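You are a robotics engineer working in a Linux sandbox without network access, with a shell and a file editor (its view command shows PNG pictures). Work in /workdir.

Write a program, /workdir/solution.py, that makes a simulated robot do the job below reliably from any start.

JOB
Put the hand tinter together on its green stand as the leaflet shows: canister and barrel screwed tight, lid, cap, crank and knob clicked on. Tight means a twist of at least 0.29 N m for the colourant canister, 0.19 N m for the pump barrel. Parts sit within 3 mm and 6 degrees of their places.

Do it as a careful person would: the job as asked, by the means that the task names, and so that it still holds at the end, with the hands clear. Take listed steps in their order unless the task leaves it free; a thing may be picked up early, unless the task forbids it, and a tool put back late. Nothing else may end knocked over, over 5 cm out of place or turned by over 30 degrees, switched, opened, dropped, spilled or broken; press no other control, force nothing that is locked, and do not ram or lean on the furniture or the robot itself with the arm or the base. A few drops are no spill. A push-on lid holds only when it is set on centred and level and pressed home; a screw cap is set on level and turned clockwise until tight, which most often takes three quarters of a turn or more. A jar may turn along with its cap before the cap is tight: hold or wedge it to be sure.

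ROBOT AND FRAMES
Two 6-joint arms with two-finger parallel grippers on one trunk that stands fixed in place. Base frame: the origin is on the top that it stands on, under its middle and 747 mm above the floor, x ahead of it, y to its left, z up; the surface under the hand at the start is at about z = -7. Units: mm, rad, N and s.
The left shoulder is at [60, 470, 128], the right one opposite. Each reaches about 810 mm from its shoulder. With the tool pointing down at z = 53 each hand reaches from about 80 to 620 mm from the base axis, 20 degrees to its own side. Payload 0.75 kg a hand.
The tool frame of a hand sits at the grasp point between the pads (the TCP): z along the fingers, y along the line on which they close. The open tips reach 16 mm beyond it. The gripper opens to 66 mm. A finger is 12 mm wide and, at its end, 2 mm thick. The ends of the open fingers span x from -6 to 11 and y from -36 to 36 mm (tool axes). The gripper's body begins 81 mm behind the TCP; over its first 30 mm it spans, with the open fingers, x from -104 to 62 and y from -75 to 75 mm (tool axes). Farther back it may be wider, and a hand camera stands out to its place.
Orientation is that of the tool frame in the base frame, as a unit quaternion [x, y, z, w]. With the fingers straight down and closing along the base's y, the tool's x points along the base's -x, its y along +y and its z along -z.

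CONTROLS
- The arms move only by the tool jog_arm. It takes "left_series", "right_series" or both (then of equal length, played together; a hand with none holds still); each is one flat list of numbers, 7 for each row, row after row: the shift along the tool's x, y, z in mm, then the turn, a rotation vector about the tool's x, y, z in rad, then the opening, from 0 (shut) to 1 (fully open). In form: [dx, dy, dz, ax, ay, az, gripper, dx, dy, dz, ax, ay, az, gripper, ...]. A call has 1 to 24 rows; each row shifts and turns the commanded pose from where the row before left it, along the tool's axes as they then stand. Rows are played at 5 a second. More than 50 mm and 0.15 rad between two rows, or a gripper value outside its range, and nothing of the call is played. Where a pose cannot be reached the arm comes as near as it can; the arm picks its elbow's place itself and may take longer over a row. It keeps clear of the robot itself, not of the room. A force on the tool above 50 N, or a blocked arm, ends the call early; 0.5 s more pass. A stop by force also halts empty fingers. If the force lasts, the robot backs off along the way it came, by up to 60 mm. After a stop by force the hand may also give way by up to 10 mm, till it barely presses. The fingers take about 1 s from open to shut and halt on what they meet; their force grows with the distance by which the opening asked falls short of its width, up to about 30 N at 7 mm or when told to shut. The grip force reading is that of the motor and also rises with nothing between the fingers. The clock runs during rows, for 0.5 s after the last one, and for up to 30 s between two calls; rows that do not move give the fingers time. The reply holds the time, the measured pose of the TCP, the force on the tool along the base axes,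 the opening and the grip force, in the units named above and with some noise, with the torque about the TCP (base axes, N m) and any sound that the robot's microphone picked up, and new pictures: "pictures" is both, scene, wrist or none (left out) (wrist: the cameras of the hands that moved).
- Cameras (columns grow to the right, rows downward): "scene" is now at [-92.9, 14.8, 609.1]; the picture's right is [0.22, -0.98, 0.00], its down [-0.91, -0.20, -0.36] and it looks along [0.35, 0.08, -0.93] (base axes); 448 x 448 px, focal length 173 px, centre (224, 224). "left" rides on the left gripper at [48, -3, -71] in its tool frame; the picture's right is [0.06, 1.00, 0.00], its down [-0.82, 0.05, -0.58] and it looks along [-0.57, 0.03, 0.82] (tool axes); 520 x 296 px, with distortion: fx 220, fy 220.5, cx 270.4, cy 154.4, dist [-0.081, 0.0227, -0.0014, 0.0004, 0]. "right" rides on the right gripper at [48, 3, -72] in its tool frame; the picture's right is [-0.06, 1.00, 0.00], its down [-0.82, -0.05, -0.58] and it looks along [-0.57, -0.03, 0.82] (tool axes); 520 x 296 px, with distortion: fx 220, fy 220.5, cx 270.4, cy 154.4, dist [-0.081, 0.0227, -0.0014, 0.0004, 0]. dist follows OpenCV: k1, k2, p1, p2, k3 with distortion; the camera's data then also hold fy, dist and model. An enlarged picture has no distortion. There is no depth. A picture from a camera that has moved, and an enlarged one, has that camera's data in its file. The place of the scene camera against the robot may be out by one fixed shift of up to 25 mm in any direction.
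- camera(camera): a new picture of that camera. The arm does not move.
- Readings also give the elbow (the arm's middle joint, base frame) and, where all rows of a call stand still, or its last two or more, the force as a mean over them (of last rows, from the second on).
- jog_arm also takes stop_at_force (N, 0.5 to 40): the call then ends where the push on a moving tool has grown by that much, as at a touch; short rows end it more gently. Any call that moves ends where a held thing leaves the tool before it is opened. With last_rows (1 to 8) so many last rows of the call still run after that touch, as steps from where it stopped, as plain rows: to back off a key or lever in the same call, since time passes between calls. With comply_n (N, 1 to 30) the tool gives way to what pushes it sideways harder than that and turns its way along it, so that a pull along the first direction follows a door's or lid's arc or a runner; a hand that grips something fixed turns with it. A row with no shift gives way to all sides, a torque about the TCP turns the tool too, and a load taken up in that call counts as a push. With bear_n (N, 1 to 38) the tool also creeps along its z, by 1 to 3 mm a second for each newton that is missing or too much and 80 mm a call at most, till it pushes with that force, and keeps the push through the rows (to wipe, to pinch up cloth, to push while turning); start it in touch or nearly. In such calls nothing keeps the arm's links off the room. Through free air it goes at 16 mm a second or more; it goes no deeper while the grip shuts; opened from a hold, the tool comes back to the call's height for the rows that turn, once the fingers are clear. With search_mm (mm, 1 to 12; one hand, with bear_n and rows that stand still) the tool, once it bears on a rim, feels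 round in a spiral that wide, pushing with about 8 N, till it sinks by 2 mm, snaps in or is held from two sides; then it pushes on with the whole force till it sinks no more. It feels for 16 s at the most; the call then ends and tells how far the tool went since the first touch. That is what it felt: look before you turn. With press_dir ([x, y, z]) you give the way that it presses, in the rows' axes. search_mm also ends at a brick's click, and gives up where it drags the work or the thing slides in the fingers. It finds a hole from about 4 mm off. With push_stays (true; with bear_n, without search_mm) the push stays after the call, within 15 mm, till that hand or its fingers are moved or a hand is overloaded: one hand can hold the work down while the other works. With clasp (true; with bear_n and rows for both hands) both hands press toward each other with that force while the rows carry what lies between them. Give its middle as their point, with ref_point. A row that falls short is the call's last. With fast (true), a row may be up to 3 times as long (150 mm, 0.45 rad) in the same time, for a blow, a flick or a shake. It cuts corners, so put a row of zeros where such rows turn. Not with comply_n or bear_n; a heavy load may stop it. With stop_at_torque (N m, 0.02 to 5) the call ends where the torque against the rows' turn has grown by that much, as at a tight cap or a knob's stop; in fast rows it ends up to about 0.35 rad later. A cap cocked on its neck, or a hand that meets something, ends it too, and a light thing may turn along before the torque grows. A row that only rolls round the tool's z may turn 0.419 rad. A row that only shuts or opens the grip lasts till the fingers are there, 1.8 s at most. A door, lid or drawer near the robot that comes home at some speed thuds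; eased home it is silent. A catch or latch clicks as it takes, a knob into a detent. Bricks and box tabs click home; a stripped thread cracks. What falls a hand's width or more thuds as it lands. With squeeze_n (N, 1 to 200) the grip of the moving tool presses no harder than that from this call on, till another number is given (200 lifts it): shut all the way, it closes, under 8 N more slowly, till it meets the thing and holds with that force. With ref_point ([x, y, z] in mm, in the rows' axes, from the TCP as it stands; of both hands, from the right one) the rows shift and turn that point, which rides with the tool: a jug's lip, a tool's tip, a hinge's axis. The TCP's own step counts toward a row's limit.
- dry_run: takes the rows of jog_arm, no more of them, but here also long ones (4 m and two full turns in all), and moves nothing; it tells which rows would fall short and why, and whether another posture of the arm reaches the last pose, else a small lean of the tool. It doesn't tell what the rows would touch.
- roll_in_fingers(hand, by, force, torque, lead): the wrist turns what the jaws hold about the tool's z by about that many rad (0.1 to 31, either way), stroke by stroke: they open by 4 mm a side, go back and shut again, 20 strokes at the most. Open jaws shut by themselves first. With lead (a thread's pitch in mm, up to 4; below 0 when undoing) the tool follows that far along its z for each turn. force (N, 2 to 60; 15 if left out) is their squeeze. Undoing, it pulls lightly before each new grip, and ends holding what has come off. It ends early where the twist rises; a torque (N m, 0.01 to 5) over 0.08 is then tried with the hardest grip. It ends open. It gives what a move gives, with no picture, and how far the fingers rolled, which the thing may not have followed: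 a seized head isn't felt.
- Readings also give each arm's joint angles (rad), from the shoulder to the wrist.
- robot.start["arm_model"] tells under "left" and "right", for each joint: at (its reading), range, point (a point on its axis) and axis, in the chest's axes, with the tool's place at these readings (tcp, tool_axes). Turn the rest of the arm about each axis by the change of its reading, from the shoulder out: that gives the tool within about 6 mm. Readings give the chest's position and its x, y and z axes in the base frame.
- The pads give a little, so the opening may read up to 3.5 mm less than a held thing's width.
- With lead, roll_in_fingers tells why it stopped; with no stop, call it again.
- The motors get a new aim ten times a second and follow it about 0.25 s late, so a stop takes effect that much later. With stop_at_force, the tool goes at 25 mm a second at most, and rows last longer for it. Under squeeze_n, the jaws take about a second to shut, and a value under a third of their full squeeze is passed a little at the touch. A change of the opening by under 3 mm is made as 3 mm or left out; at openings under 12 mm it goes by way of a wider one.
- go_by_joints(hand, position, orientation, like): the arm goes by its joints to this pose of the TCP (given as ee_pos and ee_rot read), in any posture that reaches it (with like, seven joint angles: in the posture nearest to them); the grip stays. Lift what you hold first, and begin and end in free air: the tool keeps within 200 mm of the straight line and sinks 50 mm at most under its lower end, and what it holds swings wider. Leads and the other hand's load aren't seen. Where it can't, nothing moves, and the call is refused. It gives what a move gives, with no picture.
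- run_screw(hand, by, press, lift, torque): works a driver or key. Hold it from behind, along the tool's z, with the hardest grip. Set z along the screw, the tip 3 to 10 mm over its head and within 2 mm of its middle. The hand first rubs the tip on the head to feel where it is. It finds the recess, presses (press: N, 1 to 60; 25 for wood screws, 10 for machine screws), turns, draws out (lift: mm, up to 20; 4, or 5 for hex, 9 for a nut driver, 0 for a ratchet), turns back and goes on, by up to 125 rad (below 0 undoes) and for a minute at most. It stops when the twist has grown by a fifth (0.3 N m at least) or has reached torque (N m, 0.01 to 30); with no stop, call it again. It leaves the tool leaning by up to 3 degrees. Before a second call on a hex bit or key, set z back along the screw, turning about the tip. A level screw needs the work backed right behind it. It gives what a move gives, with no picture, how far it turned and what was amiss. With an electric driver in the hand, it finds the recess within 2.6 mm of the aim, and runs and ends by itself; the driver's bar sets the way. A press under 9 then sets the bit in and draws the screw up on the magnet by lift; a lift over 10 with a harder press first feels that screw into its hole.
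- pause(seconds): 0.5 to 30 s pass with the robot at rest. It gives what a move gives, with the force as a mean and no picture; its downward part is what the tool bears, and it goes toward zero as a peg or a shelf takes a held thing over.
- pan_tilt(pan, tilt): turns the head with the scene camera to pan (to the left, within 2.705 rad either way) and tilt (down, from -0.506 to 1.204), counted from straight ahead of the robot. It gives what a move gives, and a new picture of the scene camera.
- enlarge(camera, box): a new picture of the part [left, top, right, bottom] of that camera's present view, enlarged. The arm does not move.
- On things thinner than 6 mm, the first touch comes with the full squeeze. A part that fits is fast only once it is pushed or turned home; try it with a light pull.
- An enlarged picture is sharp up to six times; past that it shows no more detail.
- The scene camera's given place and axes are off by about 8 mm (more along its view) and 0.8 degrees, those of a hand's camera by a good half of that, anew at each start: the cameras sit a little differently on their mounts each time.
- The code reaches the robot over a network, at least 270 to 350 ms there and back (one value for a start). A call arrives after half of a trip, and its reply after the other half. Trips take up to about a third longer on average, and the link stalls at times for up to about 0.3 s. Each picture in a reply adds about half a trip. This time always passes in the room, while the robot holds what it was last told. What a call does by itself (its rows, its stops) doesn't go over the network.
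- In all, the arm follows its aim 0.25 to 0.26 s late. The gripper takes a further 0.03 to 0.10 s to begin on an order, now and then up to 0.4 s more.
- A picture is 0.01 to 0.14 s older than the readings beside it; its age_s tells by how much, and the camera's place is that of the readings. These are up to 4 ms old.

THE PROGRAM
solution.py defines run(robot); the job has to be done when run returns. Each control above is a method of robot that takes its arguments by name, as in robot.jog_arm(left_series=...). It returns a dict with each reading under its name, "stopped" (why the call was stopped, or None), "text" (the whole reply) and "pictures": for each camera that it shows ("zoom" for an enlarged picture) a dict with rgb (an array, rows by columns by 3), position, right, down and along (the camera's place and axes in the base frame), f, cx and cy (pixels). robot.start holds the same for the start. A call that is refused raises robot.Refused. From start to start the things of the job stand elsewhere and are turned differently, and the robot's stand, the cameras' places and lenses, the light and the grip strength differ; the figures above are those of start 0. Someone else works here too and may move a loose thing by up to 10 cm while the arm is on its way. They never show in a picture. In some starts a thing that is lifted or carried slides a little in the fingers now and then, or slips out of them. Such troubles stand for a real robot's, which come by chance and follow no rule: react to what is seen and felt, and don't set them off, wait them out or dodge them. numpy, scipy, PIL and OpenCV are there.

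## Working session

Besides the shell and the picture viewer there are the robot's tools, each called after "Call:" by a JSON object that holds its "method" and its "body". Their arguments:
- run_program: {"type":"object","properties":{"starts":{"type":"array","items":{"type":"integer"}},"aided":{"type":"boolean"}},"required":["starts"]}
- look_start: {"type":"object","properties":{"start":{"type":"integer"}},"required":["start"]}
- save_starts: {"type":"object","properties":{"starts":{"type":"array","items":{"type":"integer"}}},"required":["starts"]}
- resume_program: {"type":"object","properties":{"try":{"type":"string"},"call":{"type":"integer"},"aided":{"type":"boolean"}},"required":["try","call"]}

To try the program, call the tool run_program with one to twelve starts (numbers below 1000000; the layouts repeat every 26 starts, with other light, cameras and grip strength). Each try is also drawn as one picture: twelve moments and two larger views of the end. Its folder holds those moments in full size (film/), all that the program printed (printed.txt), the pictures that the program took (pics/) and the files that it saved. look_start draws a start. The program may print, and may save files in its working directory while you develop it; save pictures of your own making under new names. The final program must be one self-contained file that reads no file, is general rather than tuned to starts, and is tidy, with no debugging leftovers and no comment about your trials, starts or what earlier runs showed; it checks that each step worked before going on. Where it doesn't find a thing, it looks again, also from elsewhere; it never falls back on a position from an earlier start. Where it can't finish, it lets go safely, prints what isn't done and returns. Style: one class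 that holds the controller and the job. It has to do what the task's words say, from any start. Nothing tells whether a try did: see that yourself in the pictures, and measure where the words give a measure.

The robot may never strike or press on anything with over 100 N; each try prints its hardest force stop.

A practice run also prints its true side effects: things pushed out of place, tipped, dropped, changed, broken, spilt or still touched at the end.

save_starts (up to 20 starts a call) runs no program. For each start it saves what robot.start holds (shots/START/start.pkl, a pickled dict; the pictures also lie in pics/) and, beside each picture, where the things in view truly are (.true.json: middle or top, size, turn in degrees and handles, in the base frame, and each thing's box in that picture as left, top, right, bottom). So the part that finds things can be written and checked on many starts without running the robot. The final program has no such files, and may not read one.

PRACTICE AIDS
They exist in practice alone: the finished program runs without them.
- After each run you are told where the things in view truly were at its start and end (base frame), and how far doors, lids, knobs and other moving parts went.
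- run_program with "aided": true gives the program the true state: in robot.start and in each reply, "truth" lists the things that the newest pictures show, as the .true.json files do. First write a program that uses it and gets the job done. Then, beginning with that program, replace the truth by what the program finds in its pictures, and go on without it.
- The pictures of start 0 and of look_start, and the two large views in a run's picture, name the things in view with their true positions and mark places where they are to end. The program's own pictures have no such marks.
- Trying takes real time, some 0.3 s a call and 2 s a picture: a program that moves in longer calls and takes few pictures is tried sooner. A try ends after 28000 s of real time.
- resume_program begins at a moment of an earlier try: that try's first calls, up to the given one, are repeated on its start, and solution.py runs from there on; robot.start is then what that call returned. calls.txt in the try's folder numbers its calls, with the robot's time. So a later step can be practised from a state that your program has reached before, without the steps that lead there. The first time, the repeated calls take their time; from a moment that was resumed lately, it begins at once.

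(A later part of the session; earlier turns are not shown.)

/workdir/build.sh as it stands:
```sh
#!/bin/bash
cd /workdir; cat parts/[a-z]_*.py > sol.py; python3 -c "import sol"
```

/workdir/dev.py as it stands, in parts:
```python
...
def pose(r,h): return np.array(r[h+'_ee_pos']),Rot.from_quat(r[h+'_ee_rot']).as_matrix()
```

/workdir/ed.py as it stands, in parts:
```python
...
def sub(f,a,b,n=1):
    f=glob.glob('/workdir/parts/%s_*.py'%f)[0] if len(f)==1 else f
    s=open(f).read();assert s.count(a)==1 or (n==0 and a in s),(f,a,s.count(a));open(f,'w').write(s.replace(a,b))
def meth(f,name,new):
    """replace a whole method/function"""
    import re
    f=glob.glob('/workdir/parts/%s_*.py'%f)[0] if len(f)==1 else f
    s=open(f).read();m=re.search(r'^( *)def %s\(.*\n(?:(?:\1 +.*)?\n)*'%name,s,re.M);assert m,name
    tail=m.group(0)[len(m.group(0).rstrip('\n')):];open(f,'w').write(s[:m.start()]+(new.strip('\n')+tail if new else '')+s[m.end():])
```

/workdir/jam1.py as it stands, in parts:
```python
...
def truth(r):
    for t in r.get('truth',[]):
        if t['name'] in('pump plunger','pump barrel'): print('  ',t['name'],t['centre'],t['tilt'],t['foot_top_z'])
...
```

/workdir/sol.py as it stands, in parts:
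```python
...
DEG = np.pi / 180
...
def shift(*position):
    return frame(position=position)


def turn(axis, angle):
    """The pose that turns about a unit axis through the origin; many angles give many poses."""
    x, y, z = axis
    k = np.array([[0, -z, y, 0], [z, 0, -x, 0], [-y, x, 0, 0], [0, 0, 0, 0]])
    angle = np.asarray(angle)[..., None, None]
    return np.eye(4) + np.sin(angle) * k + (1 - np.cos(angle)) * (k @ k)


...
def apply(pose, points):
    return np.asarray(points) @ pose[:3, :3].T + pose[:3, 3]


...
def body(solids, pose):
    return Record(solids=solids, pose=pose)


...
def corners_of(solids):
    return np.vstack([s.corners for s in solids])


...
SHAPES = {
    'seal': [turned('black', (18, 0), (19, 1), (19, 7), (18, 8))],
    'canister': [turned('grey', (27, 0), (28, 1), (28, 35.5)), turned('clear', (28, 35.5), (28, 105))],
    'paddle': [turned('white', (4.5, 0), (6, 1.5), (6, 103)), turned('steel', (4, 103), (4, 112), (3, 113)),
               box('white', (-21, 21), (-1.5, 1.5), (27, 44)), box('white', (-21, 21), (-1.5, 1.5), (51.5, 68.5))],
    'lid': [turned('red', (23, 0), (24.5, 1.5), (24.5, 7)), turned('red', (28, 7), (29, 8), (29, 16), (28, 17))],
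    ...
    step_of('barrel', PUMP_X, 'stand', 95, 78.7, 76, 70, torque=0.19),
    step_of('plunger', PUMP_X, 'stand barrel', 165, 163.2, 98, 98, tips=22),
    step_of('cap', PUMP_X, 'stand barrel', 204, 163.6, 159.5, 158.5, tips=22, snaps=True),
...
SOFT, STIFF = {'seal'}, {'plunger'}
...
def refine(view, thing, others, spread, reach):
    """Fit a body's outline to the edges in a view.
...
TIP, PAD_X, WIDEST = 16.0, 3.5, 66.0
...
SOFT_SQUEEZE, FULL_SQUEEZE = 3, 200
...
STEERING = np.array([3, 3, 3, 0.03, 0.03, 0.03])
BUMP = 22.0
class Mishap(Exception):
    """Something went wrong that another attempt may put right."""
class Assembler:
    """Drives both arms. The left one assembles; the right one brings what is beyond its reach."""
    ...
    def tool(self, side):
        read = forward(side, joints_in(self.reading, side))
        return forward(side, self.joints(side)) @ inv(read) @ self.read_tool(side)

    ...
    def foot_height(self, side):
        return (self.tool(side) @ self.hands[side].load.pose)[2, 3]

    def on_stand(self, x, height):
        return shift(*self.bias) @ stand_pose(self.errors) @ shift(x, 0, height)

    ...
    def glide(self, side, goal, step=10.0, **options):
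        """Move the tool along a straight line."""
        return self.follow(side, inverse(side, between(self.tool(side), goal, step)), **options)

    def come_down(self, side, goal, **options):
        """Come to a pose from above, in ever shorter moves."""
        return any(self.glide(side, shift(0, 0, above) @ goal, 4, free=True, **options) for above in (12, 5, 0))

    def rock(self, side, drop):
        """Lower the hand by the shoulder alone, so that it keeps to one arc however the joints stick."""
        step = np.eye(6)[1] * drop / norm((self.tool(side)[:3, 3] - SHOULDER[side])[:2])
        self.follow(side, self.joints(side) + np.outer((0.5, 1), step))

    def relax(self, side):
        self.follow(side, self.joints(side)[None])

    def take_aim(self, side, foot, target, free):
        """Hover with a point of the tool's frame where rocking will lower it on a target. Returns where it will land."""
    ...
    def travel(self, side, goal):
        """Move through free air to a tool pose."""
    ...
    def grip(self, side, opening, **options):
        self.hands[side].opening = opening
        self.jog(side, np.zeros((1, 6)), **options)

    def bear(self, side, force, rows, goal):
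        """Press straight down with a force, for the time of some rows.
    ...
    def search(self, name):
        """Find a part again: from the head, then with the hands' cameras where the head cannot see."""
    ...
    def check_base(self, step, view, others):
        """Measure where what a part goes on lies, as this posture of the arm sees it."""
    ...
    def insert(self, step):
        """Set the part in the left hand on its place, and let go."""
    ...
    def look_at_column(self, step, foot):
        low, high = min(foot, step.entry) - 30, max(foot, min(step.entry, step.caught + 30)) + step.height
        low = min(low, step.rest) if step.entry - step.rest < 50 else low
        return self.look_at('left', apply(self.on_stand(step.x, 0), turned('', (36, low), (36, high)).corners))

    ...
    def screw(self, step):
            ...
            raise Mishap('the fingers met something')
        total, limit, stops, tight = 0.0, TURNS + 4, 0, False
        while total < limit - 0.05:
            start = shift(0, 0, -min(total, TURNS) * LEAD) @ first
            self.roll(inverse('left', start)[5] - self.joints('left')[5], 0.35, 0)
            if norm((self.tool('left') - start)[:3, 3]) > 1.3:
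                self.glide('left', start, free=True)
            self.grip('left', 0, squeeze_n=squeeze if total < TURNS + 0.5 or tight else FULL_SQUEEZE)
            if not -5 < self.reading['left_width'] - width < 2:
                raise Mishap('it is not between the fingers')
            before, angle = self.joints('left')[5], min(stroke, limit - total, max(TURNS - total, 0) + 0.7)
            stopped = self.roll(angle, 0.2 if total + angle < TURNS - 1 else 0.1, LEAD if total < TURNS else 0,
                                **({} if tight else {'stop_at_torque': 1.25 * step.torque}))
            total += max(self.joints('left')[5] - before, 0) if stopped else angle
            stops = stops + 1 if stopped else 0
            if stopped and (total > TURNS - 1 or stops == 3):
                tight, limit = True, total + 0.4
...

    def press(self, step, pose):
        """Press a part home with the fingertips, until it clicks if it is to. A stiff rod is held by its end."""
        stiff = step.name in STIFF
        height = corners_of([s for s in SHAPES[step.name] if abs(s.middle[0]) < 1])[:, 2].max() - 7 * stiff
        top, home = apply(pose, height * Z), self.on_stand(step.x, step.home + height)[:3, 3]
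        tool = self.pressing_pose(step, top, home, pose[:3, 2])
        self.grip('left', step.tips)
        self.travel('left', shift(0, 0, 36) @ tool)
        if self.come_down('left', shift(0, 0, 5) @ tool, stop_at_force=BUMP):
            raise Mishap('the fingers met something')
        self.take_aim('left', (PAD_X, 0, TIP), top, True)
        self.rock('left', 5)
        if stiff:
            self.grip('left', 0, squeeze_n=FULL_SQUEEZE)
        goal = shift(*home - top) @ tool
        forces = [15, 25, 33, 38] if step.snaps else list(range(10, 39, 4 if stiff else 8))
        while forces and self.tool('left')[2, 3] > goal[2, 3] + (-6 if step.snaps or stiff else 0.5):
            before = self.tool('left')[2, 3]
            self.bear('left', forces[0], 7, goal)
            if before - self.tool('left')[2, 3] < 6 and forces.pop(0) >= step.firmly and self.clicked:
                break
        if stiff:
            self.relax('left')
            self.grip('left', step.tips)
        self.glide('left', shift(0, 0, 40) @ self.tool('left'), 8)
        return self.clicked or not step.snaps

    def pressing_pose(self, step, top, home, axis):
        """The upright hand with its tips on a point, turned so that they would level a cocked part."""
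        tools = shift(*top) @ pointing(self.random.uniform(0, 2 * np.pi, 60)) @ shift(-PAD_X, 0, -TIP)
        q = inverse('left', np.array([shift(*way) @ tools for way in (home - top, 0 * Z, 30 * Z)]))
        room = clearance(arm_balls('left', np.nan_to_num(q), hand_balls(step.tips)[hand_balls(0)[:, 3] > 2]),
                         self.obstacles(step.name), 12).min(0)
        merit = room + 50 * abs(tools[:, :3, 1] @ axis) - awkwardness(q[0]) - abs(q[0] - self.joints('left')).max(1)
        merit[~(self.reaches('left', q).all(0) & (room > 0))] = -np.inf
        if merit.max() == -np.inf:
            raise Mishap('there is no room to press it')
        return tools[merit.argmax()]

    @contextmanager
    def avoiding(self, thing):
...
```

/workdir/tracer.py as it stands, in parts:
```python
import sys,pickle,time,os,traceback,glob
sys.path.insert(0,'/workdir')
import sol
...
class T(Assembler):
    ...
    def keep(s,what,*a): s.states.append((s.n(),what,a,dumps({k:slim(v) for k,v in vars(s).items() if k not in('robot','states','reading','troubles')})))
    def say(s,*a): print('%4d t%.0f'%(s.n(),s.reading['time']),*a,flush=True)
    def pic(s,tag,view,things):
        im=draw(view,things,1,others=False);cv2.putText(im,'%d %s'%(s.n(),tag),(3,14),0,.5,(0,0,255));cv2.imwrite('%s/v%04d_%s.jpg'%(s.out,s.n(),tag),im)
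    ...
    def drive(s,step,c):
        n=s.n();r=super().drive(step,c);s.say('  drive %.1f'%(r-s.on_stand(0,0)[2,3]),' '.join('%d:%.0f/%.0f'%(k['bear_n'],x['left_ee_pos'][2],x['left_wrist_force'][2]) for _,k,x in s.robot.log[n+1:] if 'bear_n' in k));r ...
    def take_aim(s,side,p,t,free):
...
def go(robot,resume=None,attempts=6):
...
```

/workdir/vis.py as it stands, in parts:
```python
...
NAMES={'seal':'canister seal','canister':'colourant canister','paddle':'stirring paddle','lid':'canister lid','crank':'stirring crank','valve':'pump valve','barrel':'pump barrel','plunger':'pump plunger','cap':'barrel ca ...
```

```bash
cd /workdir; cat ed.py | head -20; cat > e1.py <<'E'
from ed import *
meth('h','press','''    def press(self, step, pose):
        """Press a part home with the fingertips, until it clicks if it is to. A stiff rod is held by its end."""
        stiff = step.name in STIFF
        height = corners_of([s for s in SHAPES[step.name] if abs(s.middle[0]) < 1])[:, 2].max() - 7 * stiff
        top, home = apply(pose, height * Z), self.on_stand(step.x, step.home + height)[:3, 3]
        tips = shift(*-top) @ self.pressing_pose(step, top, home, pose[:3, 2])
        self.grip('left', step.tips)
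        self.travel('left', shift(*top + 36 * Z) @ tips)
        if stiff:
            top = apply(self.check_lean(step, pose), height * Z)
            home = self.on_stand(step.x, step.home + height)[:3, 3]
        if self.come_down('left', shift(*top + 5 * Z) @ tips, stop_at_force=BUMP):
            raise Mishap('the fingers met something')
        self.take_aim('left', (PAD_X, 0, TIP), top, True)
        self.rock('left', 5)
        goal = shift(*home) @ tips
        forces = [15, 25, 33, 38] if step.snaps else list(range(10, 39, 4 if stiff else 8))
        if stiff:
            self.grip('left', 0, squeeze_n=FULL_SQUEEZE)
            forces = [7] * int(norm((home - top)[:2]) / STEERING[0]) + forces  # lightly, until it stands upright
        while forces and self.tool('left')[2, 3] > goal[2, 3] + (-6 if step.snaps or stiff else 0.5):
            if stiff and self.reading['left_width'] < 4:
                raise Mishap('it is not between the fingers')
            before = self.tool('left')[2, 3]
            self.bear('left', forces[0], 7, goal)
            if before - self.tool('left')[2, 3] < 6 and forces.pop(0) >= step.firmly and self.clicked:
                break
        if stiff:
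            self.relax('left')
            self.grip('left', step.tips)
        self.glide('left', shift(0, 0, 40) @ self.tool('left'), 8)
        return self.clicked or not step.snaps

    def check_lean(self, step, pose):
        """Measure from close above the pose of a rod that stands stuck by its foot."""
        solids, foot = SHAPES[step.name], (inv(self.on_stand(step.x, 0)) @ pose)[2, 3]
        view = self.look_at_column(step, foot)
        self.check_base(step, view, [body(solids, pose)])
        starts = [self.on_stand(step.x, foot + 6) @ turn(X, a) @ turn(Y, b) @ shift(0, 0, -6)
                  for a, b in product(np.arange(-12, 13, 3) * DEG, repeat=2)]
        fit = max((refine(view, body(solids, start), list(self.mounted.values()), [2, 2, 0.7, 0.04, 0.04, 0.01], 4)
                   for start in (pose, *starts)), key=lambda other: (other.support + other.all_round) * other.shown)
        return fit.pose if fit.support > 0.45 else pose
''')
sub('b',"165, 163.2, 98, 98, tips=22","165, 163.2, 98, 98, tips=36")
E
python3 e1.py; ./build.sh; diff good_067.py sol.py | wc -l
cat > plunger_stress.py <<'E'
import sys; sys.path.insert(0,'/workdir')
import tracer,sol,time
from sol import *
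from tracer import T,NAMES
rng=np.random.default_rng()
def drive(s,step,caught):
    if getattr(s,'shoved',0): return Assembler.drive(s,step,caught)
    load=s.hands['left'].load;goal=s.on_stand(step.x,step.home)@inv(load.pose)
    for f in (9,12,15,18,21,24,27):
        s.bear('left',f,5,goal);r=s.foot_height('left')
        if r>caught: return r
        if r<caught-6: break
    s.shoved=1;a=rng.uniform(0,6.28);d=rng.uniform(6,15)*np.array([np.cos(a),np.sin(a),0]);s.say('SHOVE',d)
    for _ in range(5): s.bear('left',10,5,shift(*d)@goal)
    return s.foot_height('left')
def check_lean(s,step,pose):
    s.keep('check_lean',step.name,pose);p=Assembler.check_lean(s,step,pose);t=s.robot.truth.get(NAMES[step.name]);b=s.robot.truth.get(NAMES['barrel'])
    s.say('LEAN before',pose[:2,2]/DEG,'after',p[:2,2]/DEG,'same' if p is pose else '','top moved',apply(p,100*Z)-apply(pose,100*Z),'true',np.subtract(t['centre'],b['centre'])[:2]/47/DEG,t['tilt'])
    s.pic('lean',s.v,[body(SHAPES[step.name],p)]);return p
def press(s,step,pose):
    n=s.n()
    try: return Assembler.press(s,step,pose)
    finally: s.say('  press',' '.join('%d:%.0f/%.0f/w%.0f'%(k['bear_n'],x['left_ee_pos'][2],x['left_wrist_force'][2],x['left_width']) for _,k,x in s.robot.log[n+1:] if 'bear_n' in k))
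def run(robot):
    whole=Assembler.try_step
    T.try_step=lambda s,step: whole(s,step) if step.name in('barrel','plunger') else None
    T.line_up=lambda s:None;T.drive=drive;T.check_lean=check_lean;T.press=press
    tracer.go(robot,attempts=5)
E
cp plunger_stress.py solution.py
```

```text
import glob
def sub(f,a,b,n=1):
    f=glob.glob('/workdir/parts/%s_*.py'%f)[0] if len(f)==1 else f
    s=open(f).read();assert s.count(a)==1 or (n==0 and a in s),(f,a,s.count(a));open(f,'w').write(s.replace(a,b))
def meth(f,name,new):
    """replace a whole method/function"""
    import re
    f=glob.glob('/workdir/parts/%s_*.py'%f)[0] if len(f)==1 else f
    s=open(f).read();m=re.search(r'^( *)def %s\(.*\n(?:(?:\1 +.*)?\n)*'%name,s,re.M);assert m,name
    tail=m.group(0)[len(m.group(0).rstrip('\n')):];open(f,'w').write(s[:m.start()]+(new.strip('\n')+tail if new else '')+s[m.end():])
40
```

Call:
{"method": "run_program", "body": {"starts": [5021,133,55,88,75,145,85], "aided": true}}

```text
start 5021: the program ran to its end; ended at 982 s after 538 calls; force stops 0; side effects: none; picture: runs/071_start5021/film.png
truly, at the start (base frame, mm): canister seal middle [360.0, 109.0, 0.0], turned -55.0 degrees; stirring paddle middle [327.0, -46.0, 56.0], turned -93.0 degrees; pump plunger middle [324.0, -111.0, 53.0], turned -93.0 degrees; dose collar middle [68.0, 46.0, 3.0], turned 13.0 degrees; colourant canister middle [204.0, 269.0, 24.0], turned -118.0 degrees; canister lid middle [376.0, 211.0, 4.0], turned -134.0 degrees; stirring crank middle [93.0, 152.0, 5.0], turned 17.0 degrees; pump barrel middle [43.0, -146.0, 13.0], turned -52.0 degrees; barrel cap middle [407.0, -24.0, 4.0], turned 159.0 degrees; plunger knob middle [411.0, -151.0, 9.0], turned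 -59.0 degrees; leaflet middle [593.0, 105.0, 128.0], turned -81.0 degrees; teal t-shirt middle [327.0, -442.0, 28.0], its own corners (two of the hem, then the upper outer ends) [[248.0, -443.0, -3.0], [320.0, -437.0, -3.0], [372.0, -542.0, -3.0], [276.0, -363.0, -3.0]], the middle of its top edge [410.0, -468.0, 1.0], 20% lying open
truly, at the end (base frame, mm): canister seal middle [360.0, 109.0, 0.0], turned -55.0 degrees; stirring paddle middle [327.0, -46.0, 56.0], turned -93.0 degrees; pump valve middle [140.0, 94.0, 8.0], turned -151.0 degrees; pump plunger middle [231.0, 69.0, 147.0], turned -125.0 degrees; dose collar middle [68.0, 46.0, 3.0], turned 13.0 degrees; colourant canister middle [204.0, 269.0, 24.0], turned -118.0 degrees; canister lid middle [376.0, 211.0, 4.0], turned -134.0 degrees; stirring crank middle [93.0, 152.0, 5.0], turned 17.0 degrees; pump barrel middle [232.0, 69.0, 113.0], turned -110.0 degrees; barrel cap middle [407.0, -24.0, 4.0], turned 159.0 degrees; plunger knob middle [411.0, -151.0, 9.0], turned -59.0 degrees; teal t-shirt middle [327.0, -442.0, 28.0], its own corners (two of the hem, then the upper outer ends) [[248.0, -443.0, -3.0], [320.0, -437.0, -3.0], [372.0, -542.0, -3.0], [276.0, -363.0, -3.0]], the middle of its top edge [410.0, -468.0, 1.0], 20% lying open; leaflet middle [553.0, -661.0, 128.0], turned -93.0 degrees
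todo 9

start 133: the program ran to its end; ended at 765 s after 332 calls; force stops 0; side effects: none; picture: runs/071_start133/film.png
truly, at the start (base frame, mm): canister seal middle [360.0, 109.0, 0.0], turned -55.0 degrees; stirring paddle middle [327.0, -46.0, 56.0], turned -93.0 degrees; pump plunger middle [324.0, -111.0, 53.0], turned -93.0 degrees; dose collar middle [68.0, 46.0, 3.0], turned 13.0 degrees; colourant canister middle [203.0, 269.0, 24.0], turned -118.0 degrees; canister lid middle [376.0, 211.0, 4.0], turned -134.0 degrees; stirring crank middle [93.0, 152.0, 5.0], turned 17.0 degrees; pump barrel middle [43.0, -145.0, 13.0], turned -52.0 degrees; barrel cap middle [407.0, -24.0, 4.0], turned 159.0 degrees; plunger knob middle [411.0, -151.0, 9.0], turned -59.0 degrees; leaflet middle [593.0, 105.0, 128.0], turned -81.0 degrees
truly, at the end (base frame, mm): canister seal middle [360.0, 109.0, 0.0], turned -55.0 degrees; stirring paddle middle [327.0, -46.0, 56.0], turned -93.0 degrees; pump plunger middle [232.0, 69.0, 147.0], turned -77.0 degrees; dose collar middle [68.0, 46.0, 3.0], turned 13.0 degrees; colourant canister middle [203.0, 269.0, 24.0], turned -118.0 degrees; canister lid middle [376.0, 211.0, 4.0], turned -134.0 degrees; stirring crank middle [93.0, 152.0, 5.0], turned 17.0 degrees; pump barrel middle [232.0, 69.0, 113.0], turned -48.0 degrees; barrel cap middle [407.0, -24.0, 4.0], turned 159.0 degrees; plunger knob middle [411.0, -151.0, 9.0], turned -59.0 degrees; teal t-shirt middle [327.0, -442.0, 28.0], its own corners (two of the hem, then the upper outer ends) [[248.0, -443.0, -3.0], [320.0, -437.0, -3.0], [372.0, -542.0, -3.0], [276.0, -363.0, -3.0]], the middle of its top edge [410.0, -468.0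, 1.0], 20% lying open; leaflet middle [553.0, -661.0, 128.0], turned -93.0 degrees
todo 9

start 55: the program ran to its end; ended at 1151 s after 681 calls; force stops 0; side effects: none; picture: runs/071_start55/film.png
truly, at the start (base frame, mm): canister seal middle [360.0, 109.0, 0.0], turned -55.0 degrees; stirring paddle middle [327.0, -46.0, 56.0], turned -93.0 degrees; pump plunger middle [324.0, -111.0, 53.0], turned -93.0 degrees; dose collar middle [68.0, 46.0, 3.0], turned 13.0 degrees; colourant canister middle [204.0, 269.0, 24.0], turned -118.0 degrees; canister lid middle [376.0, 211.0, 4.0], turned -134.0 degrees; stirring crank middle [93.0, 152.0, 5.0], turned 17.0 degrees; pump barrel middle [42.0, -145.0, 13.0], turned -52.0 degrees; barrel cap middle [407.0, -24.0, 4.0], turned 159.0 degrees; plunger knob middle [411.0, -151.0, 9.0], turned -59.0 degrees; leaflet middle [593.0, 105.0, 128.0], turned -81.0 degrees
truly, at the end (base frame, mm): canister seal middle [360.0, 109.0, 0.0], turned -55.0 degrees; stirring paddle middle [327.0, -46.0, 56.0], turned -93.0 degrees; pump valve middle [140.0, 94.0, 8.0], turned -151.0 degrees; pump plunger middle [231.0, 69.0, 147.0], turned -114.0 degrees; dose collar middle [68.0, 46.0, 3.0], turned 13.0 degrees; colourant canister middle [204.0, 269.0, 24.0], turned -118.0 degrees; canister lid middle [376.0, 211.0, 4.0], turned -134.0 degrees; stirring crank middle [93.0, 152.0, 5.0], turned 17.0 degrees; pump barrel middle [232.0, 69.0, 113.0], turned 178.0 degrees; barrel cap middle [407.0, -24.0, 4.0], turned 159.0 degrees; plunger knob middle [411.0, -151.0, 9.0], turned -59.0 degrees; teal t-shirt middle [327.0, -442.0, 28.0], its own corners (two of the hem, then the upper outer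 ends) [[248.0, -443.0, -3.0], [320.0, -437.0, -3.0], [372.0, -542.0, -3.0], [276.0, -363.0, -3.0]], the middle of its top edge [410.0, -468.0, 1.0], 20% lying open; leaflet middle [553.0, -661.0, 128.0], turned -93.0 degrees
todo 9

start 88: the program ran to its end; ended at 1041 s after 582 calls; force stops 0; side effects: none; picture: runs/071_start88/film.png
truly, at the start (base frame, mm): canister seal middle [157.0, 67.0, -3.0], turned 17.0 degrees; stirring paddle middle [371.0, -5.0, 54.0], turned -91.0 degrees; pump valve middle [514.0, -37.0, 5.0], turned -67.0 degrees; pump plunger middle [370.0, -70.0, 50.0], turned -91.0 degrees; dose collar middle [466.0, 7.0, 0.0], turned -105.0 degrees; colourant canister middle [313.0, 314.0, 21.0], turned 137.0 degrees; canister lid middle [430.0, 250.0, 2.0], turned -5.0 degrees; stirring crank middle [382.0, 493.0, 2.0], turned 146.0 degrees; pump barrel middle [96.0, -25.0, 10.0], turned -114.0 degrees; barrel cap middle [144.0, 232.0, 2.0], turned -7.0 degrees; plunger knob middle [236.0, -99.0, 6.0], turned -4.0 degrees; leaflet middle [637.0, 243.0, 126.0], turned -86.0 degrees; teal t-shirt middle [385.0, -401.0, 25.0], its own corners (two of the hem, then the upper outer ends) [[306.0, -404.0, -5.0], [378.0, -396.0, -6.0], [433.0, -499.0, -6.0], [331.0, -323.0, -6.0]], the middle of its top edge [468.0, -424.0, -2.0], 20% lying open
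truly, at the end (base frame, mm): canister seal middle [157.0, 67.0, -3.0], turned 17.0 degrees; stirring paddle middle [371.0, -5.0, 54.0], turned -91.0 degrees; pump plunger middle [272.0, 107.0, 144.0], turned -64.0 degrees; dose collar middle [466.0, 7.0, 0.0], turned -105.0 degrees; colourant canister middle [313.0, 314.0, 21.0], turned 137.0 degrees; canister lid middle [430.0, 250.0, 2.0], turned -5.0 degrees; stirring crank middle [382.0, 493.0, 2.0], turned 146.0 degrees; pump barrel middle [272.0, 106.0, 111.0], turned -105.0 degrees; barrel cap middle [144.0, 232.0, 2.0], turned -7.0 degrees; plunger knob middle [236.0, -99.0, 6.0], turned -4.0 degrees; teal t-shirt middle [385.0, -401.0, 25.0], its own corners (two of the hem, then the upper outer ends) [[306.0, -404.0, -5.0], [378.0, -396.0, -6.0], [433.0, -499.0, -6.0], [331.0, -323.0, -6.0]], the middle of its top edge [468.0, -424.0, -2.0], 20% lying open
todo 9

start 75: the program ran to its end; ended at 573 s after 235 calls; force stops 0; side effects: none; picture: runs/071_start75/film.png
truly, at the start (base frame, mm): canister seal middle [308.0, 414.0, -4.0], turned 113.0 degrees; stirring paddle middle [349.0, -3.0, 53.0], turned -89.0 degrees; pump plunger middle [350.0, -68.0, 49.0], turned -89.0 degrees; dose collar middle [301.0, -187.0, -1.0], turned 60.0 degrees; colourant canister middle [412.0, 259.0, 20.0], turned -64.0 degrees; canister lid middle [208.0, 345.0, 1.0], turned -95.0 degrees; stirring crank middle [126.0, 183.0, 1.0], turned -5.0 degrees; pump barrel middle [307.0, -76.0, 9.0], turned 90.0 degrees; barrel cap middle [123.0, 95.0, 1.0], turned 170.0 degrees; plunger knob middle [225.0, -9.0, 5.0], turned -110.0 degrees; leaflet middle [595.0, 190.0, 125.0], turned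 -93.0 degrees; teal t-shirt middle [373.0, -398.0, 24.0], its own corners (two of the hem, then the upper outer ends) [[294.0, -404.0, -6.0], [366.0, -394.0, -7.0], [423.0, -496.0, -7.0], [317.0, -322.0, -7.0]], the middle of its top edge [457.0, -420.0, -3.0], 20% lying open
truly, at the end (base frame, mm): canister seal middle [308.0, 414.0, -4.0], turned 113.0 degrees; stirring paddle middle [349.0, -3.0, 53.0], turned -89.0 degrees; pump valve middle [71.0, 93.0, 4.0], turned -59.0 degrees; pump plunger middle [247.0, 105.0, 143.0], turned -135.0 degrees; dose collar middle [301.0, -187.0, -1.0], turned 60.0 degrees; colourant canister middle [412.0, 259.0, 20.0], turned -64.0 degrees; canister lid middle [208.0, 345.0, 1.0], turned -95.0 degrees; stirring crank middle [126.0, 183.0, 1.0], turned -5.0 degrees; pump barrel middle [247.0, 105.0, 110.0], turned -165.0 degrees; barrel cap middle [123.0, 95.0, 1.0], turned 170.0 degrees; plunger knob middle [225.0, -9.0, 5.0], turned -110.0 degrees; teal t-shirt middle [373.0, -398.0, 24.0], its own corners (two of the hem, then the upper outer ends) [[294.0, -404.0, -6.0], [366.0, -394.0, -7.0], [423.0, -496.0, -7.0], [317.0, -322.0, -7.0]], the middle of its top edge [457.0, -420.0, -3.0], 20% lying open
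todo 9

start 145: the program ran to its end; ended at 787 s after 402 calls; force stops 0; side effects: none; picture: runs/071_start145/film.png
truly, at the start (base frame, mm): canister seal middle [266.0, 448.0, -5.0], turned -44.0 degrees; stirring paddle middle [347.0, 44.0, 52.0], turned -83.0 degrees; pump plunger middle [354.0, -21.0, 48.0], turned -83.0 degrees; dose collar middle [424.0, 220.0, -2.0], turned -55.0 degrees; colourant canister middle [224.0, 29.0, 19.0], turned -179.0 degrees; canister lid middle [392.0, 309.0, 0.0], turned -129.0 degrees; stirring crank middle [202.0, 363.0, 0.0], turned -137.0 degrees; pump barrel middle [220.0, -177.0, 8.0], turned -132.0 degrees; barrel cap middle [448.0, -19.0, 0.0], turned -136.0 degrees; plunger knob middle [147.0, 172.0, 4.0], turned 137.0 degrees; teal t-shirt middle [411.0, -347.0, 23.0], its own corners (two of the hem, then the upper outer ends) [[333.0, -361.0, -7.0], [404.0, -344.0, -8.0], [472.0, -439.0, -8.0], [348.0, -277.0, -8.0]], the middle of its top edge [497.0, -360.0, -4.0], 20% lying open; leaflet middle [670.0, -527.0, 124.0], turned -83.0 degrees
truly, at the end (base frame, mm): canister seal middle [266.0, 448.0, -5.0], turned -44.0 degrees; stirring paddle middle [347.0, 44.0, 52.0], turned -83.0 degrees; pump plunger middle [234.0, 141.0, 142.0], turned -52.0 degrees; dose collar middle [424.0, 220.0, -2.0], turned -55.0 degrees; colourant canister middle [224.0, 29.0, 19.0], turned -179.0 degrees; canister lid middle [392.0, 309.0, 0.0], turned -129.0 degrees; stirring crank middle [202.0, 363.0, 0.0], turned -137.0 degrees; pump barrel middle [234.0, 141.0, 109.0], turned -53.0 degrees; barrel cap middle [448.0, -19.0, 0.0], turned -136.0 degrees; plunger knob middle [147.0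, 172.0, 4.0], turned 137.0 degrees; teal t-shirt middle [411.0, -347.0, 23.0], its own corners (two of the hem, then the upper outer ends) [[333.0, -361.0, -7.0], [404.0, -344.0, -8.0], [472.0, -439.0, -8.0], [348.0, -277.0, -8.0]], the middle of its top edge [497.0, -360.0, -4.0], 20% lying open
todo 9

start 85: the program ran to its end; ended at 741 s after 361 calls; force stops 0; side effects: none; picture: runs/071_start85/film.png
truly, at the start (base frame, mm): canister seal middle [280.0, 365.0, -3.0], turned 78.0 degrees; stirring paddle middle [362.0, 74.0, 53.0], turned -84.0 degrees; pump valve middle [106.0, 241.0, 5.0], turned -113.0 degrees; pump plunger middle [368.0, 9.0, 50.0], turned -84.0 degrees; dose collar middle [106.0, -116.0, 0.0], turned 92.0 degrees; colourant canister middle [266.0, 508.0, 21.0], turned 175.0 degrees; canister lid middle [42.0, 306.0, 1.0], turned 112.0 degrees; stirring crank middle [362.0, 276.0, 1.0], turned 140.0 degrees; pump barrel middle [226.0, 18.0, 10.0], turned -142.0 degrees; barrel cap middle [165.0, -81.0, 1.0], turned -136.0 degrees; plunger knob middle [427.0, 105.0, 6.0], turned 60.0 degrees; teal t-shirt middle [418.0, -318.0, 24.0], its own corners (two of the hem, then the upper outer ends) [[340.0, -330.0, -6.0], [411.0, -315.0, -6.0], [477.0, -411.0, -6.0], [356.0, -247.0, -6.0]], the middle of its top edge [504.0, -332.0, -2.0], 20% lying open; leaflet middle [673.0, -503.0, 125.0], turned -84.0 degrees; leaflet middle [622.0, 286.0, 125.0], turned -87.0 degrees
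truly, at the end (base frame, mm): canister seal middle [280.0, 365.0, -3.0], turned 78.0 degrees; stirring paddle middle [362.0, 74.0, 53.0], turned -84.0 degrees; pump valve middle [30.0, 248.0, 0.0], turned -72.0 degrees; pump plunger middle [251.0, 174.0, 144.0], turned -147.0 degrees; dose collar middle [106.0, -116.0, 0.0], turned 92.0 degrees; colourant canister middle [266.0, 508.0, 21.0], turned 175.0 degrees; canister lid middle [-63.0, 329.0, 1.0], turned 109.0 degrees; stirring crank middle [362.0, 276.0, 1.0], turned 140.0 degrees; pump barrel middle [252.0, 174.0, 110.0], turned 41.0 degrees; barrel cap middle [165.0, -81.0, 1.0], turned -136.0 degrees; plunger knob middle [427.0, 105.0, 6.0], turned 60.0 degrees; teal t-shirt middle [418.0, -318.0, 24.0], its own corners (two of the hem, then the upper outer ends) [[340.0, -330.0, -6.0], [411.0, -315.0, -6.0], [477.0, -411.0, -6.0], [356.0, -247.0, -6.0]], the middle of its top edge [504.0, -332.0, -2.0], 20% lying open
todo 9
```

```bash
cd /workdir; cp good_067.py solution.py; for r in $(ls -d runs/071_*); do echo == $r; awk '/SHOVE/{p=1} p' $r/trace.txt | grep -v -E ' base | look ' | sed 's/  */ /g' | cut -c1-300 | head -24; done
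```

```text
== runs/071_start133
 280 t668 SHOVE [-9.5 0.8 0. ]
 290 t682 inspect False r1.02 s0.75 sh0.89 [ 0.6 2.1 56.6] [ 3.7 -0.5 -0.3] T [-3. -7.] yaw15 tilt6 foot158
 293 t688 inspect False r0.74 s0.52 sh1.00 [-0.1 -0.8 64.3] [ 1.9 -1.9 0.4] T [-4. -7.] yaw15 tilt6 foot158
 296 t695 LEAN before [-1.8 1.9] after [-6.6 0.3] top moved [-6.6 -3.5 0.4] true [-7.3 0. ] 6
 305 t708 settle 6 [-1.6 -0.4 -4.4] [ 0.3 -1.7 -3.8] land [ 44.6 -11.1]
 328 t754 press 7:271/8/w7 7:271/11/w7 7:271/10/w7 10:270/11/w7 14:270/18/w7 18:265/18/w7 22:263/24/w7 26:253/26/w7 26:241/25/w7 26:232/24/w7 26:222/25/w7 26:214/25/w7 26:206/27/w7 26:206/29/w7 30:206/30/w7 34:206/36/w7 38:206/50/w7
 329 t754 inspect True r1.06 s0.74 sh1.00 [-0.1 0.4 0.9] [-0. -0.2 0.1] T [-4. -2.] yaw16 tilt0 foot101
 332 t765 END ['seal', 'canister', 'paddle', 'lid', 'crank', 'valve', 'cap', 'collar', 'knob'] 1165s cpu 215 mem 302
== runs/071_start145
 208 t480 SHOVE [-0.1 6.5 0. ]
 218 t495 inspect False r0.96 s0.69 sh1.00 [ 0.4 -0.6 65.9] [-0.7 -4.6 -1.6] T [0. 5.] yaw21 tilt4 foot154
 222 t504 inspect False r1.04 s0.75 sh1.00 [ 0.9 1.8 61.9] [-11.4 -2.5 0.1] T [0. 5.] yaw21 tilt4 foot154
 226 t511 LEAN before [10.9 4. ] after [0. 5.7] top moved [-20.9 3.4 1.6] true [0. 4.9] 4
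 233 t523 settle 4 [-0.7 -0.1 -6.1] [ 1.2 -1.8 -6.7] land [35.5 1.2]
 235 t526 press 
While fitting the plunger: it is not between the fingers
 237 t530 STEP plunger 789s
 238 t530 inspect False r0.97 s0.68 sh1.00 [-0.9 -0.2 67.2] [-0. -6.7 -0.4] T [-0. 5.] yaw21 tilt5 foot154
 242 t539 inspect False r0.95 s0.73 sh0.79 [-0.6 0.1 63.3] [ 1.2 -3.6 0.1] T [-1. 5.] yaw21 tilt5 foot154
 261 t566 take left score 9.2 slant 0 site 82 w 10.8 [227.6 152.1 246.6]
 263 t567 load r0.87 sh0.89 [-0.4 -0.4 3.3] [-0.2 -1.5 -0. ]
 269 t576 settle 3 [-0.6 -0.2 -4.9] [ 0.7 -0.5 -4.8] land [44.8 -0.5]
 274 t582 lower 5 [ 45.6 0.2 165.8] HIGH F [-1.3, 1.4, 7.6]
 280 t590 settle 3 [-0.3 2. -0.2] [ 0.5 0.2 -0.5] land [45.3 0.5]
 282 t592 lower 2 [ 45.2 0.5 164.6] HIGH F [-2.1, 0.8, -0.9]
 288 t600 settle 3 [ -1.9 3.9 -12.7] [ 0.2 -0.4 -5.3] land [43.8 0.7]
 291 t604 lower 3 [ 44.6 1.7 168.2] HIGH F [-1.6, 2.4, 4.8]
 301 t616 settle 7 [ -0.6 0.9 -10. ] [-0.5 -0.6 -5.2] land [46.1 0. ]
 305 t621 lower 4 [ 50.8 1.7 167.1] HIGH F [-0.3, -0.4, 1.0]
 312 t630 settle 4 [-2.9 5. -0.4] [-0.1 -0.8 -3.8] land [45.3 -1.3]
 315 t634 lower 3 [ 46.8 -0.5 165.4] HIGH F [-0.4, 4.2, 3.2]
 322 t642 settle 4 [-2. 6.8 -0.5] [-0.2 -0.7 -4.9] land [43.1 -0.4]
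 325 t646 lower 3 [ 44. -0.4 167.7] HIGH F [-0.6, 3.4, 7.1]
== runs/071_start5021
 483 t873 SHOVE [ 5.5 -11.3 0. ]
 493 t888 inspect False r0.76 s0.62 sh1.00 [-0.1 -0.7 66.3] [-6.3 6. 0.2] T [2. 2.] yaw-32 tilt8 foot157
 497 t899 inspect False r0.65 s0.77 sh1.00 [ 1.7 -0.1 63.7] [-8.2 -0.3 1.7] T [3. 2.] yaw-32 tilt8 foot157
 500 t905 LEAN before [8.2 0. ] after [ 5.2 -5.6] top moved [-4.6 -7.1 -0.2] true [ 4.9 -7.3] 8
 509 t918 settle 6 [-1.3 -0. -5.9] [-0. -0.6 -4.1] land [54.1 10.2]
 534 t970 press 7:270/9/w7 7:270/7/w7 7:270/7/w7 7:269/8/w7 10:269/13/w7 14:269/18/w7 18:265/21/w7 22:262/27/w7 26:254/26/w7 26:248/26/w7 26:238/26/w7 26:231/27/w7 26:224/26/w7 26:218/26/w7 26:212/26/w7 26:206/27/w7 30:206/33/w7 34:206/35/w7 38:206/46/w7
 535 t970 inspect True r1.03 s0.72 sh1.00 [0.2 0. 0.1] [-0.3 -0.1 0.1] T [-3. -3.] yaw-32 tilt0 foot99
 538 t982 END ['seal', 'canister', 'paddle', 'lid', 'crank', 'valve', 'cap', 'collar', 'knob'] 1404s cpu 111 mem 250
== runs/071_start55
 459 t829 SHOVE [ 1.4 12.6 0. ]
 469 t844 inspect False r0.98 s0.78 sh0.48 [ 0.5 -0.2 48.6] [-0.7 -2.5 1.4] T [-6. -5.] yaw-26 tilt5 foot156
 474 t859 inspect False r1.01 s0.79 sh0.82 [-0.4 1. 64.6] [ 4. -2.4 -0.1] T [-6. -5.] yaw-26 tilt5 foot156
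 478 t868 LEAN before [-3.8 2.6] after [-2.6 4.2] top moved [ 2.4 3. -0.5] true [-3.7 3.7] 5
 487 t882 settle 6 [-0. -1.4 -9. ] [ 0.5 -1.6 -3.6] land [36.9 -4. ]
 489 t885 press 
While fitting the plunger: it is not between the fingers
 491 t888 STEP plunger 1232s
 492 t888 inspect False r0.99 s0.71 sh1.00 [ 0.6 0.5 56.9] [ 1.7 -2. -0. ] T [-5. -5.] yaw-26 tilt3 foot156
 496 t896 inspect False r0.77 s0.47 sh1.00 [-0.4 -0.2 64.2] [ 0.6 -0.4 0.7] T [-5. -4.] yaw-26 tilt3 foot156
 512 t921 take left score 8.1 slant 0 site 82 w 10.6 [231.9 70.2 251.1]
 514 t922 load r0.99 sh0.90 [-0. 0.3 3.4] [-0.2 2.8 -0. ]
 517 t928 settle 0 [ 0. -0.1 -5. ] [ 0. -0.1 -5. ] land [45.3 0.1]
 520 t931 lower 3 [ 43. -0.9 167.5] HIGH F [-0.2, -1.1, 3.2]
 525 t938 settle 2 [-1.2 -1. -1.5] [-0.3 -0.4 -3.4] land [43.9 -0.1]
 528 t941 lower 3 [ 43.9 -0.8 167.3] HIGH F [-0.2, 2.2, 3.7]
 538 t952 settle 7 [-1.6 1.4 -4. ] [ 0. 0.1 -4.5] land [45.5 -1.1]
 541 t956 lower 3 [ 47.8 1.2 167. ] HIGH F [-2.9, 6.7, 3.2]
 549 t966 settle 5 [-4.7 4.3 -0.9] [-0.1 0.1 -2.6] land [44.4 -1.3]
 552 t970 lower 3 [ 43. -1.5 167.3] HIGH F [-3.1, 4.3, 0.1]
 558 t977 settle 3 [ 1. 0.9 -5.3] [ 0.5 -0.2 -6.4] land [44. 1.1]
 563 t984 lower 5 [ 46.6 2.5 167. ] HIGH F [-0.6, 0.9, 5.2]
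 570 t992 settle 4 [-3.4 0.5 -2.5] [-0.1 -0.6 -4.3] land [46.7 -0.1]
 575 t998 lower 5 [ 49.9 1.5 167.2] HIGH F [-1.0, 2.0, 3.6]
== runs/071_start75
 191 t487 SHOVE [-10.7 -9. 0. ]
 201 t502 inspect False r1.08 s0.77 sh1.00 [ 0.5 -0.1 53.9] [1.6 1.2 0. ] T [-2. -5.] yaw-46 tilt2 foot153
 205 t510 inspect False r0.99 s0.79 sh1.00 [ 1.5 0.6 54.2] [ 2.8 -0.6 -0.5] T [-0. -5.] yaw-46 tilt2 foot153
 208 t517 LEAN before [-2.8 0.6] after [-1.4 -1.3] top moved [ 2.3 -3.1 0.5] true [-1.2 0. ] 2
 213 t526 settle 2 [-0.5 0.6 -1.4] [ 0.4 -0.9 -5.3] land [47.8 -1.8]
 231 t562 press 7:257/9/w7 10:257/14/w7 14:257/16/w7 18:256/24/w7 22:255/27/w7 26:250/27/w7 30:233/26/w7 30:218/28/w7 30:203/32/w7 30:202/34/w7 34:201/38/w7 38:201/45/w7
 232 t562 inspect True r1.06 s0.74 sh1.00 [ 0.5 -0. 0.5] [-0.2 -0.1 0.2] T [-1. -4.] yaw-46 tilt0 foot100
 235 t573 END ['seal', 'canister', 'paddle', 'lid', 'crank', 'valve', 'cap', 'collar', 'knob'] 823s cpu 87 mem 240
== runs/071_start85
 168 t396 SHOVE [ 6.9 -9.3 0. ]
 178 t412 inspect False r0.84 s0.58 sh1.00 [-0.4 0.7 56. ] [-2.1 4.1 -0.9] T [5. 4.] yaw-40 tilt5 foot155
 185 t429 inspect False r1.06 s0.83 sh0.83 [-0.3 -1.9 66.4] [-6.7 5.7 0. ] T [6. 4.] yaw-40 tilt5 foot155
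 189 t440 LEAN before [ 7.3 -4.9] after [ 1.8 -4.9] top moved [-6.8 -0.9 1.6] true [ 1.2 -4.9] 5
 195 t451 settle 3 [-0.6 -0.6 -5.6] [ 1.2 -1.1 -5.2] land [54.9 2.1]
 197 t454 press 
While fitting the plunger: it is not between the fingers
 199 t458 STEP plunger 603s
 200 t458 inspect False r1.00 s0.70 sh1.00 [-0.4 0.5 57.4] [-2.2 4.2 -0.2] T [6. 4.] yaw-40 tilt5 foot155
 203 t466 inspect False r1.23 s0.86 sh0.77 [-0.6 -0.1 64. ] [-3.3 11.4 0.5] T [6. 3.] yaw-40 tilt5 foot155
 221 t494 take left score 7.2 slant 0 site 82 w 10.7 [257.5 159. 246.1]
 223 t497 load r0.86 sh0.91 [-0. -0.6 -0.5] [-1.1 -1.3 -0.1]
 230 t507 settle 4 [-1.7 -0.8 -5. ] [ 0.3 -0.4 -5.1] land [45. -0.]
 232 t510 lower 2 [ 44.4 0.5 168.3] HIGH F [-1.9, 2.8, 2.7]
 236 t516 settle 1 [-2.2 2.3 -0.1] [ 0.3 -0.4 -0.2] land [43.4 0.4]
 238 t518 lower 2 [ 43.1 0.2 168.4] HIGH F [-2.0, 3.0, 3.9]
 246 t528 settle 5 [-2.3 2.2 -0.2] [ 0.5 -0.8 -5.2] land [44.4 1.1]
 249 t533 lower 3 [ 44.2 1.4 165.3] HIGH F [-3.3, 4.8, 5.2]
 259 t545 settle 7 [-3. 1. -0.2] [ 0.6 0.4 -4. ] land [46.7 0.5]
 261 t548 lower 2 [ 46.3 0.1 169.1] HIGH F [-1.6, 1.8, 3.5]
 267 t556 settle 3 [-4.2 5.1 -3.9] [-0.3 -0.4 -4. ] land [44.1 -0.6]
 271 t561 lower 4 [ 45.7 -1.1 168.6] HIGH F [-1.1, 1.2, 6.0]
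 #272 the held thing left the tool heard: thud F [-1.5, 1.9, -2.3] Tz 0.01 w 0.0 {'bear_n': 9}
While fitting the plunger: it slipped out of the fingers
== runs/071_start88
 319 t674 SHOVE [-3.9 6.3 0. ]
 329 t689 inspect False r1.02 s0.73 sh0.92 [ 0.3 -2.2 63.9] [ 1.3 -2.8 0.5] T [ -7. -10.] yaw28 tilt5 foot154
 332 t695 inspect False r1.01 s0.74 sh1.00 [ 1.5 3.7 62.2] [14.8 -7.1 -0.1] T [ -6. -11.] yaw28 tilt5 foot154
 335 t703 LEAN before [-14.5 7.2] after [-8.5 -3.2] top moved [ 7.6 -15.1 3.1] true [-3.7 2.4] 5
 344 t716 settle 6 [-0.6 -0. -5.2] [ 0.4 -1.3 -5.2] land [ 49.9 -13.2]
 346 t719 press 
While fitting the plunger: it is not between the fingers
 348 t722 STEP plunger 1069s
 349 t722 inspect False r0.99 s0.70 sh1.00 [ 1. 0.4 56.3] [ 4.4 -1.8 1. ] T [ -5. -11.] yaw28 tilt5 foot154
 353 t733 inspect False r0.80 s0.68 sh0.86 [-2. -0.3 67.5] [ 3.2 2.5 -0.3] T [ -6. -10.] yaw28 tilt5 foot154
 369 t759 take left score 8.4 slant 0 site 82 w 11.0 [270.8 99.3 249.8]
 371 t760 load r0.72 sh0.92 [-0.5 0.5 12.1] [-1.9 -3.7 -0.4]
 375 t767 settle 1 [-0.2 0.3 -6.1] [ 0.1 -0.1 -6.1] land [45.3 0.2]
 378 t771 lower 3 [ 44.2 -0.7 165.3] HIGH F [-2.2, 2.6, 6.1]
 390 t784 settle 9 [ 0.3 1.4 -0.1] [-1.3 -0.9 -4.6] land [43.4 0.9]
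 394 t789 lower 4 [ 43.9 1.9 165.3] HIGH F [-3.7, 5.7, 2.1]
 399 t795 settle 2 [-2.6 0.5 -4.5] [ 0.2 -0.5 -4.4] land [44. -0.8]
 403 t800 lower 4 [ 44.7 -0.2 165.3] HIGH F [-1.8, 2.3, 3.2]
 410 t808 settle 4 [-2.2 -0.2 -3.6] [-0.1 -0.8 -3.7] land [45. -1.]
 414 t813 lower 4 [ 48.7 1. 164.8] HIGH F [-2.5, 5.1, 2.0]
 419 t820 settle 2 [-0.1 5. -6.5] [ 0.4 -0.2 -4. ] land [44.8 1.2]
 422 t823 lower 3 [ 45.1 1.2 165. ] HIGH F [-2.4, 4.3, 4.5]
 429 t832 settle 4 [-2.5 -1.2 -2.8] [ 0.2 -0.5 -5. ] land [46.1 -1. ]
 433 t836 lower 4 [ 46.7 -0. 164.7] HIGH F [-2.6, 4.6, 4.4]
```

```bash
cd /workdir; cat > t50.py <<'E'
import glob,re,numpy as np
rows=[]
for f in sorted(glob.glob('runs/0[4-7]*/trace.txt')):
    if f[5:8]<'049': continue
    s=open(f).read();i=s.find('STEP plunger')
    if i<0: continue
    s=s[i:];j=re.search(r'STEP (cap|plunger)|SHOVE',s[10:]);s=s[:j.start()+10] if j else s
    L=re.findall(r'lower \d+ \[ *(\S+) +(\S+) +(\S+?) *\] (\w+)',s);D=re.findall(r'drive (\S+) ?(.*)',s);sl=re.findall(r'slant (\d+)',s)
    L=[l for l in L if abs(float(l[0])-45)<15]
    if not L: continue
    fr=-1
    if D:
        e=[tuple(map(int,x)) for x in re.findall(r'(\d+):(\d+)/(-?\d+)',D[-1][1])]
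        m=[b[2] for a,b in zip(e,e[1:]) if a[1]-b[1]>6]
        if m: fr=np.median(m)
    rows.append((fr,f[5:-10],sl[-1],[l[2] for l in L]))
for r in sorted(rows):
    if len(r[3])>1: print('%3d %s s%s'%r[:3],' '.join(r[3][:19]))
print('single:',' '.join('%d:%s'%(r[0],r[3][0]) for r in sorted(rows) if len(r[3])==1))
E
python3 t50.py
```

```text
 -1 051_start88 s30 166.5 166.9 169.3 166.4 166.6 166.5
 -1 053_start14 s30 165.1 165. 164.9 165. 165.1 165.1 165.9 165.6 165.8 166. 165.8 166.1 165.3 165.5 165.5 165.5 165.7 165.2
 -1 071_start5021 s40 170.2 170.2 170.3 170. 170.2 172. 171.9 169.9 170.2 170.2 170.2 172.4 169.6 169.8 172. 172.9 169.4 169.8
 -1 071_start55 s40 166.8 166.6 166.4 166.2 169.1 166.2 169.1 169.1 171.5 169.3 172.3 169.2 171. 170.2 169.5 172.2 169.8 169.7
 -1 071_start88 s30 166.6 169. 166.2 166.4 166.1 165.7 165.1 163.8 162.8
  3 050_start90 s15 165.1 164.9 157.2
  4 057_start112 s30 172.5 172.9 157.9
  5 057_start110 s0 165.7 156.5
  5 049_start35 s15 165. 156.6
  7 057_start107 s30 166. 167.8 167.5 158.
  8 050_start62 s30 164.3 158.7
  8 060_start132 s15 168. 164.9 164.8 164.8 156.9
 15 050_start57 s15 165.5 164.4 164.4 163.9 163.6 160.3
 16 059_start118 s30 165. 165. 164.1 164.9 164.8 164.7 164.9
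single: -1:162.6 -1:162.5 -1:162.7 -1:162.8 3:164.7 3:156.3 4:156.3 4:158.2 4:165.4 4:155.9 4:156. 4:157.8 5:164.3 5:154.8 5:164.9 6:158.7 6:157.4 6:157.7 6:162.7 7:158.1 7:164.8 7:157.3 7:156.1 7:158.2 8:157.9 8:157.8 8:160.1 8:157.5 8:156.8 8:157.7 8:163.7 8:158.1 8:157.4 8:158.3 9:158.7 9:157. 9:158.1 9:156.8 9:161.8 10:156.1 10:160.5 10:159.3 11:162.3 11:159.3 11:160.4 12:158.7 12:157.5 13:158.8 13:169.3 13:162.2 14:162.9 14:158. 14:161.2 15:162.2 16:161.7 16:160.4 16:160.6 16:163.4 16:161.7 17:165. 17:161.9 17:159.5 19:162.4 19:161.1 19:162.1 20:162.8 20:163.2 21:161.9 22:163.9 22:162.8 23:162.4 24:162.9 24:162.9 24:163.3 25:161.8 25:161. 26:162.2
```

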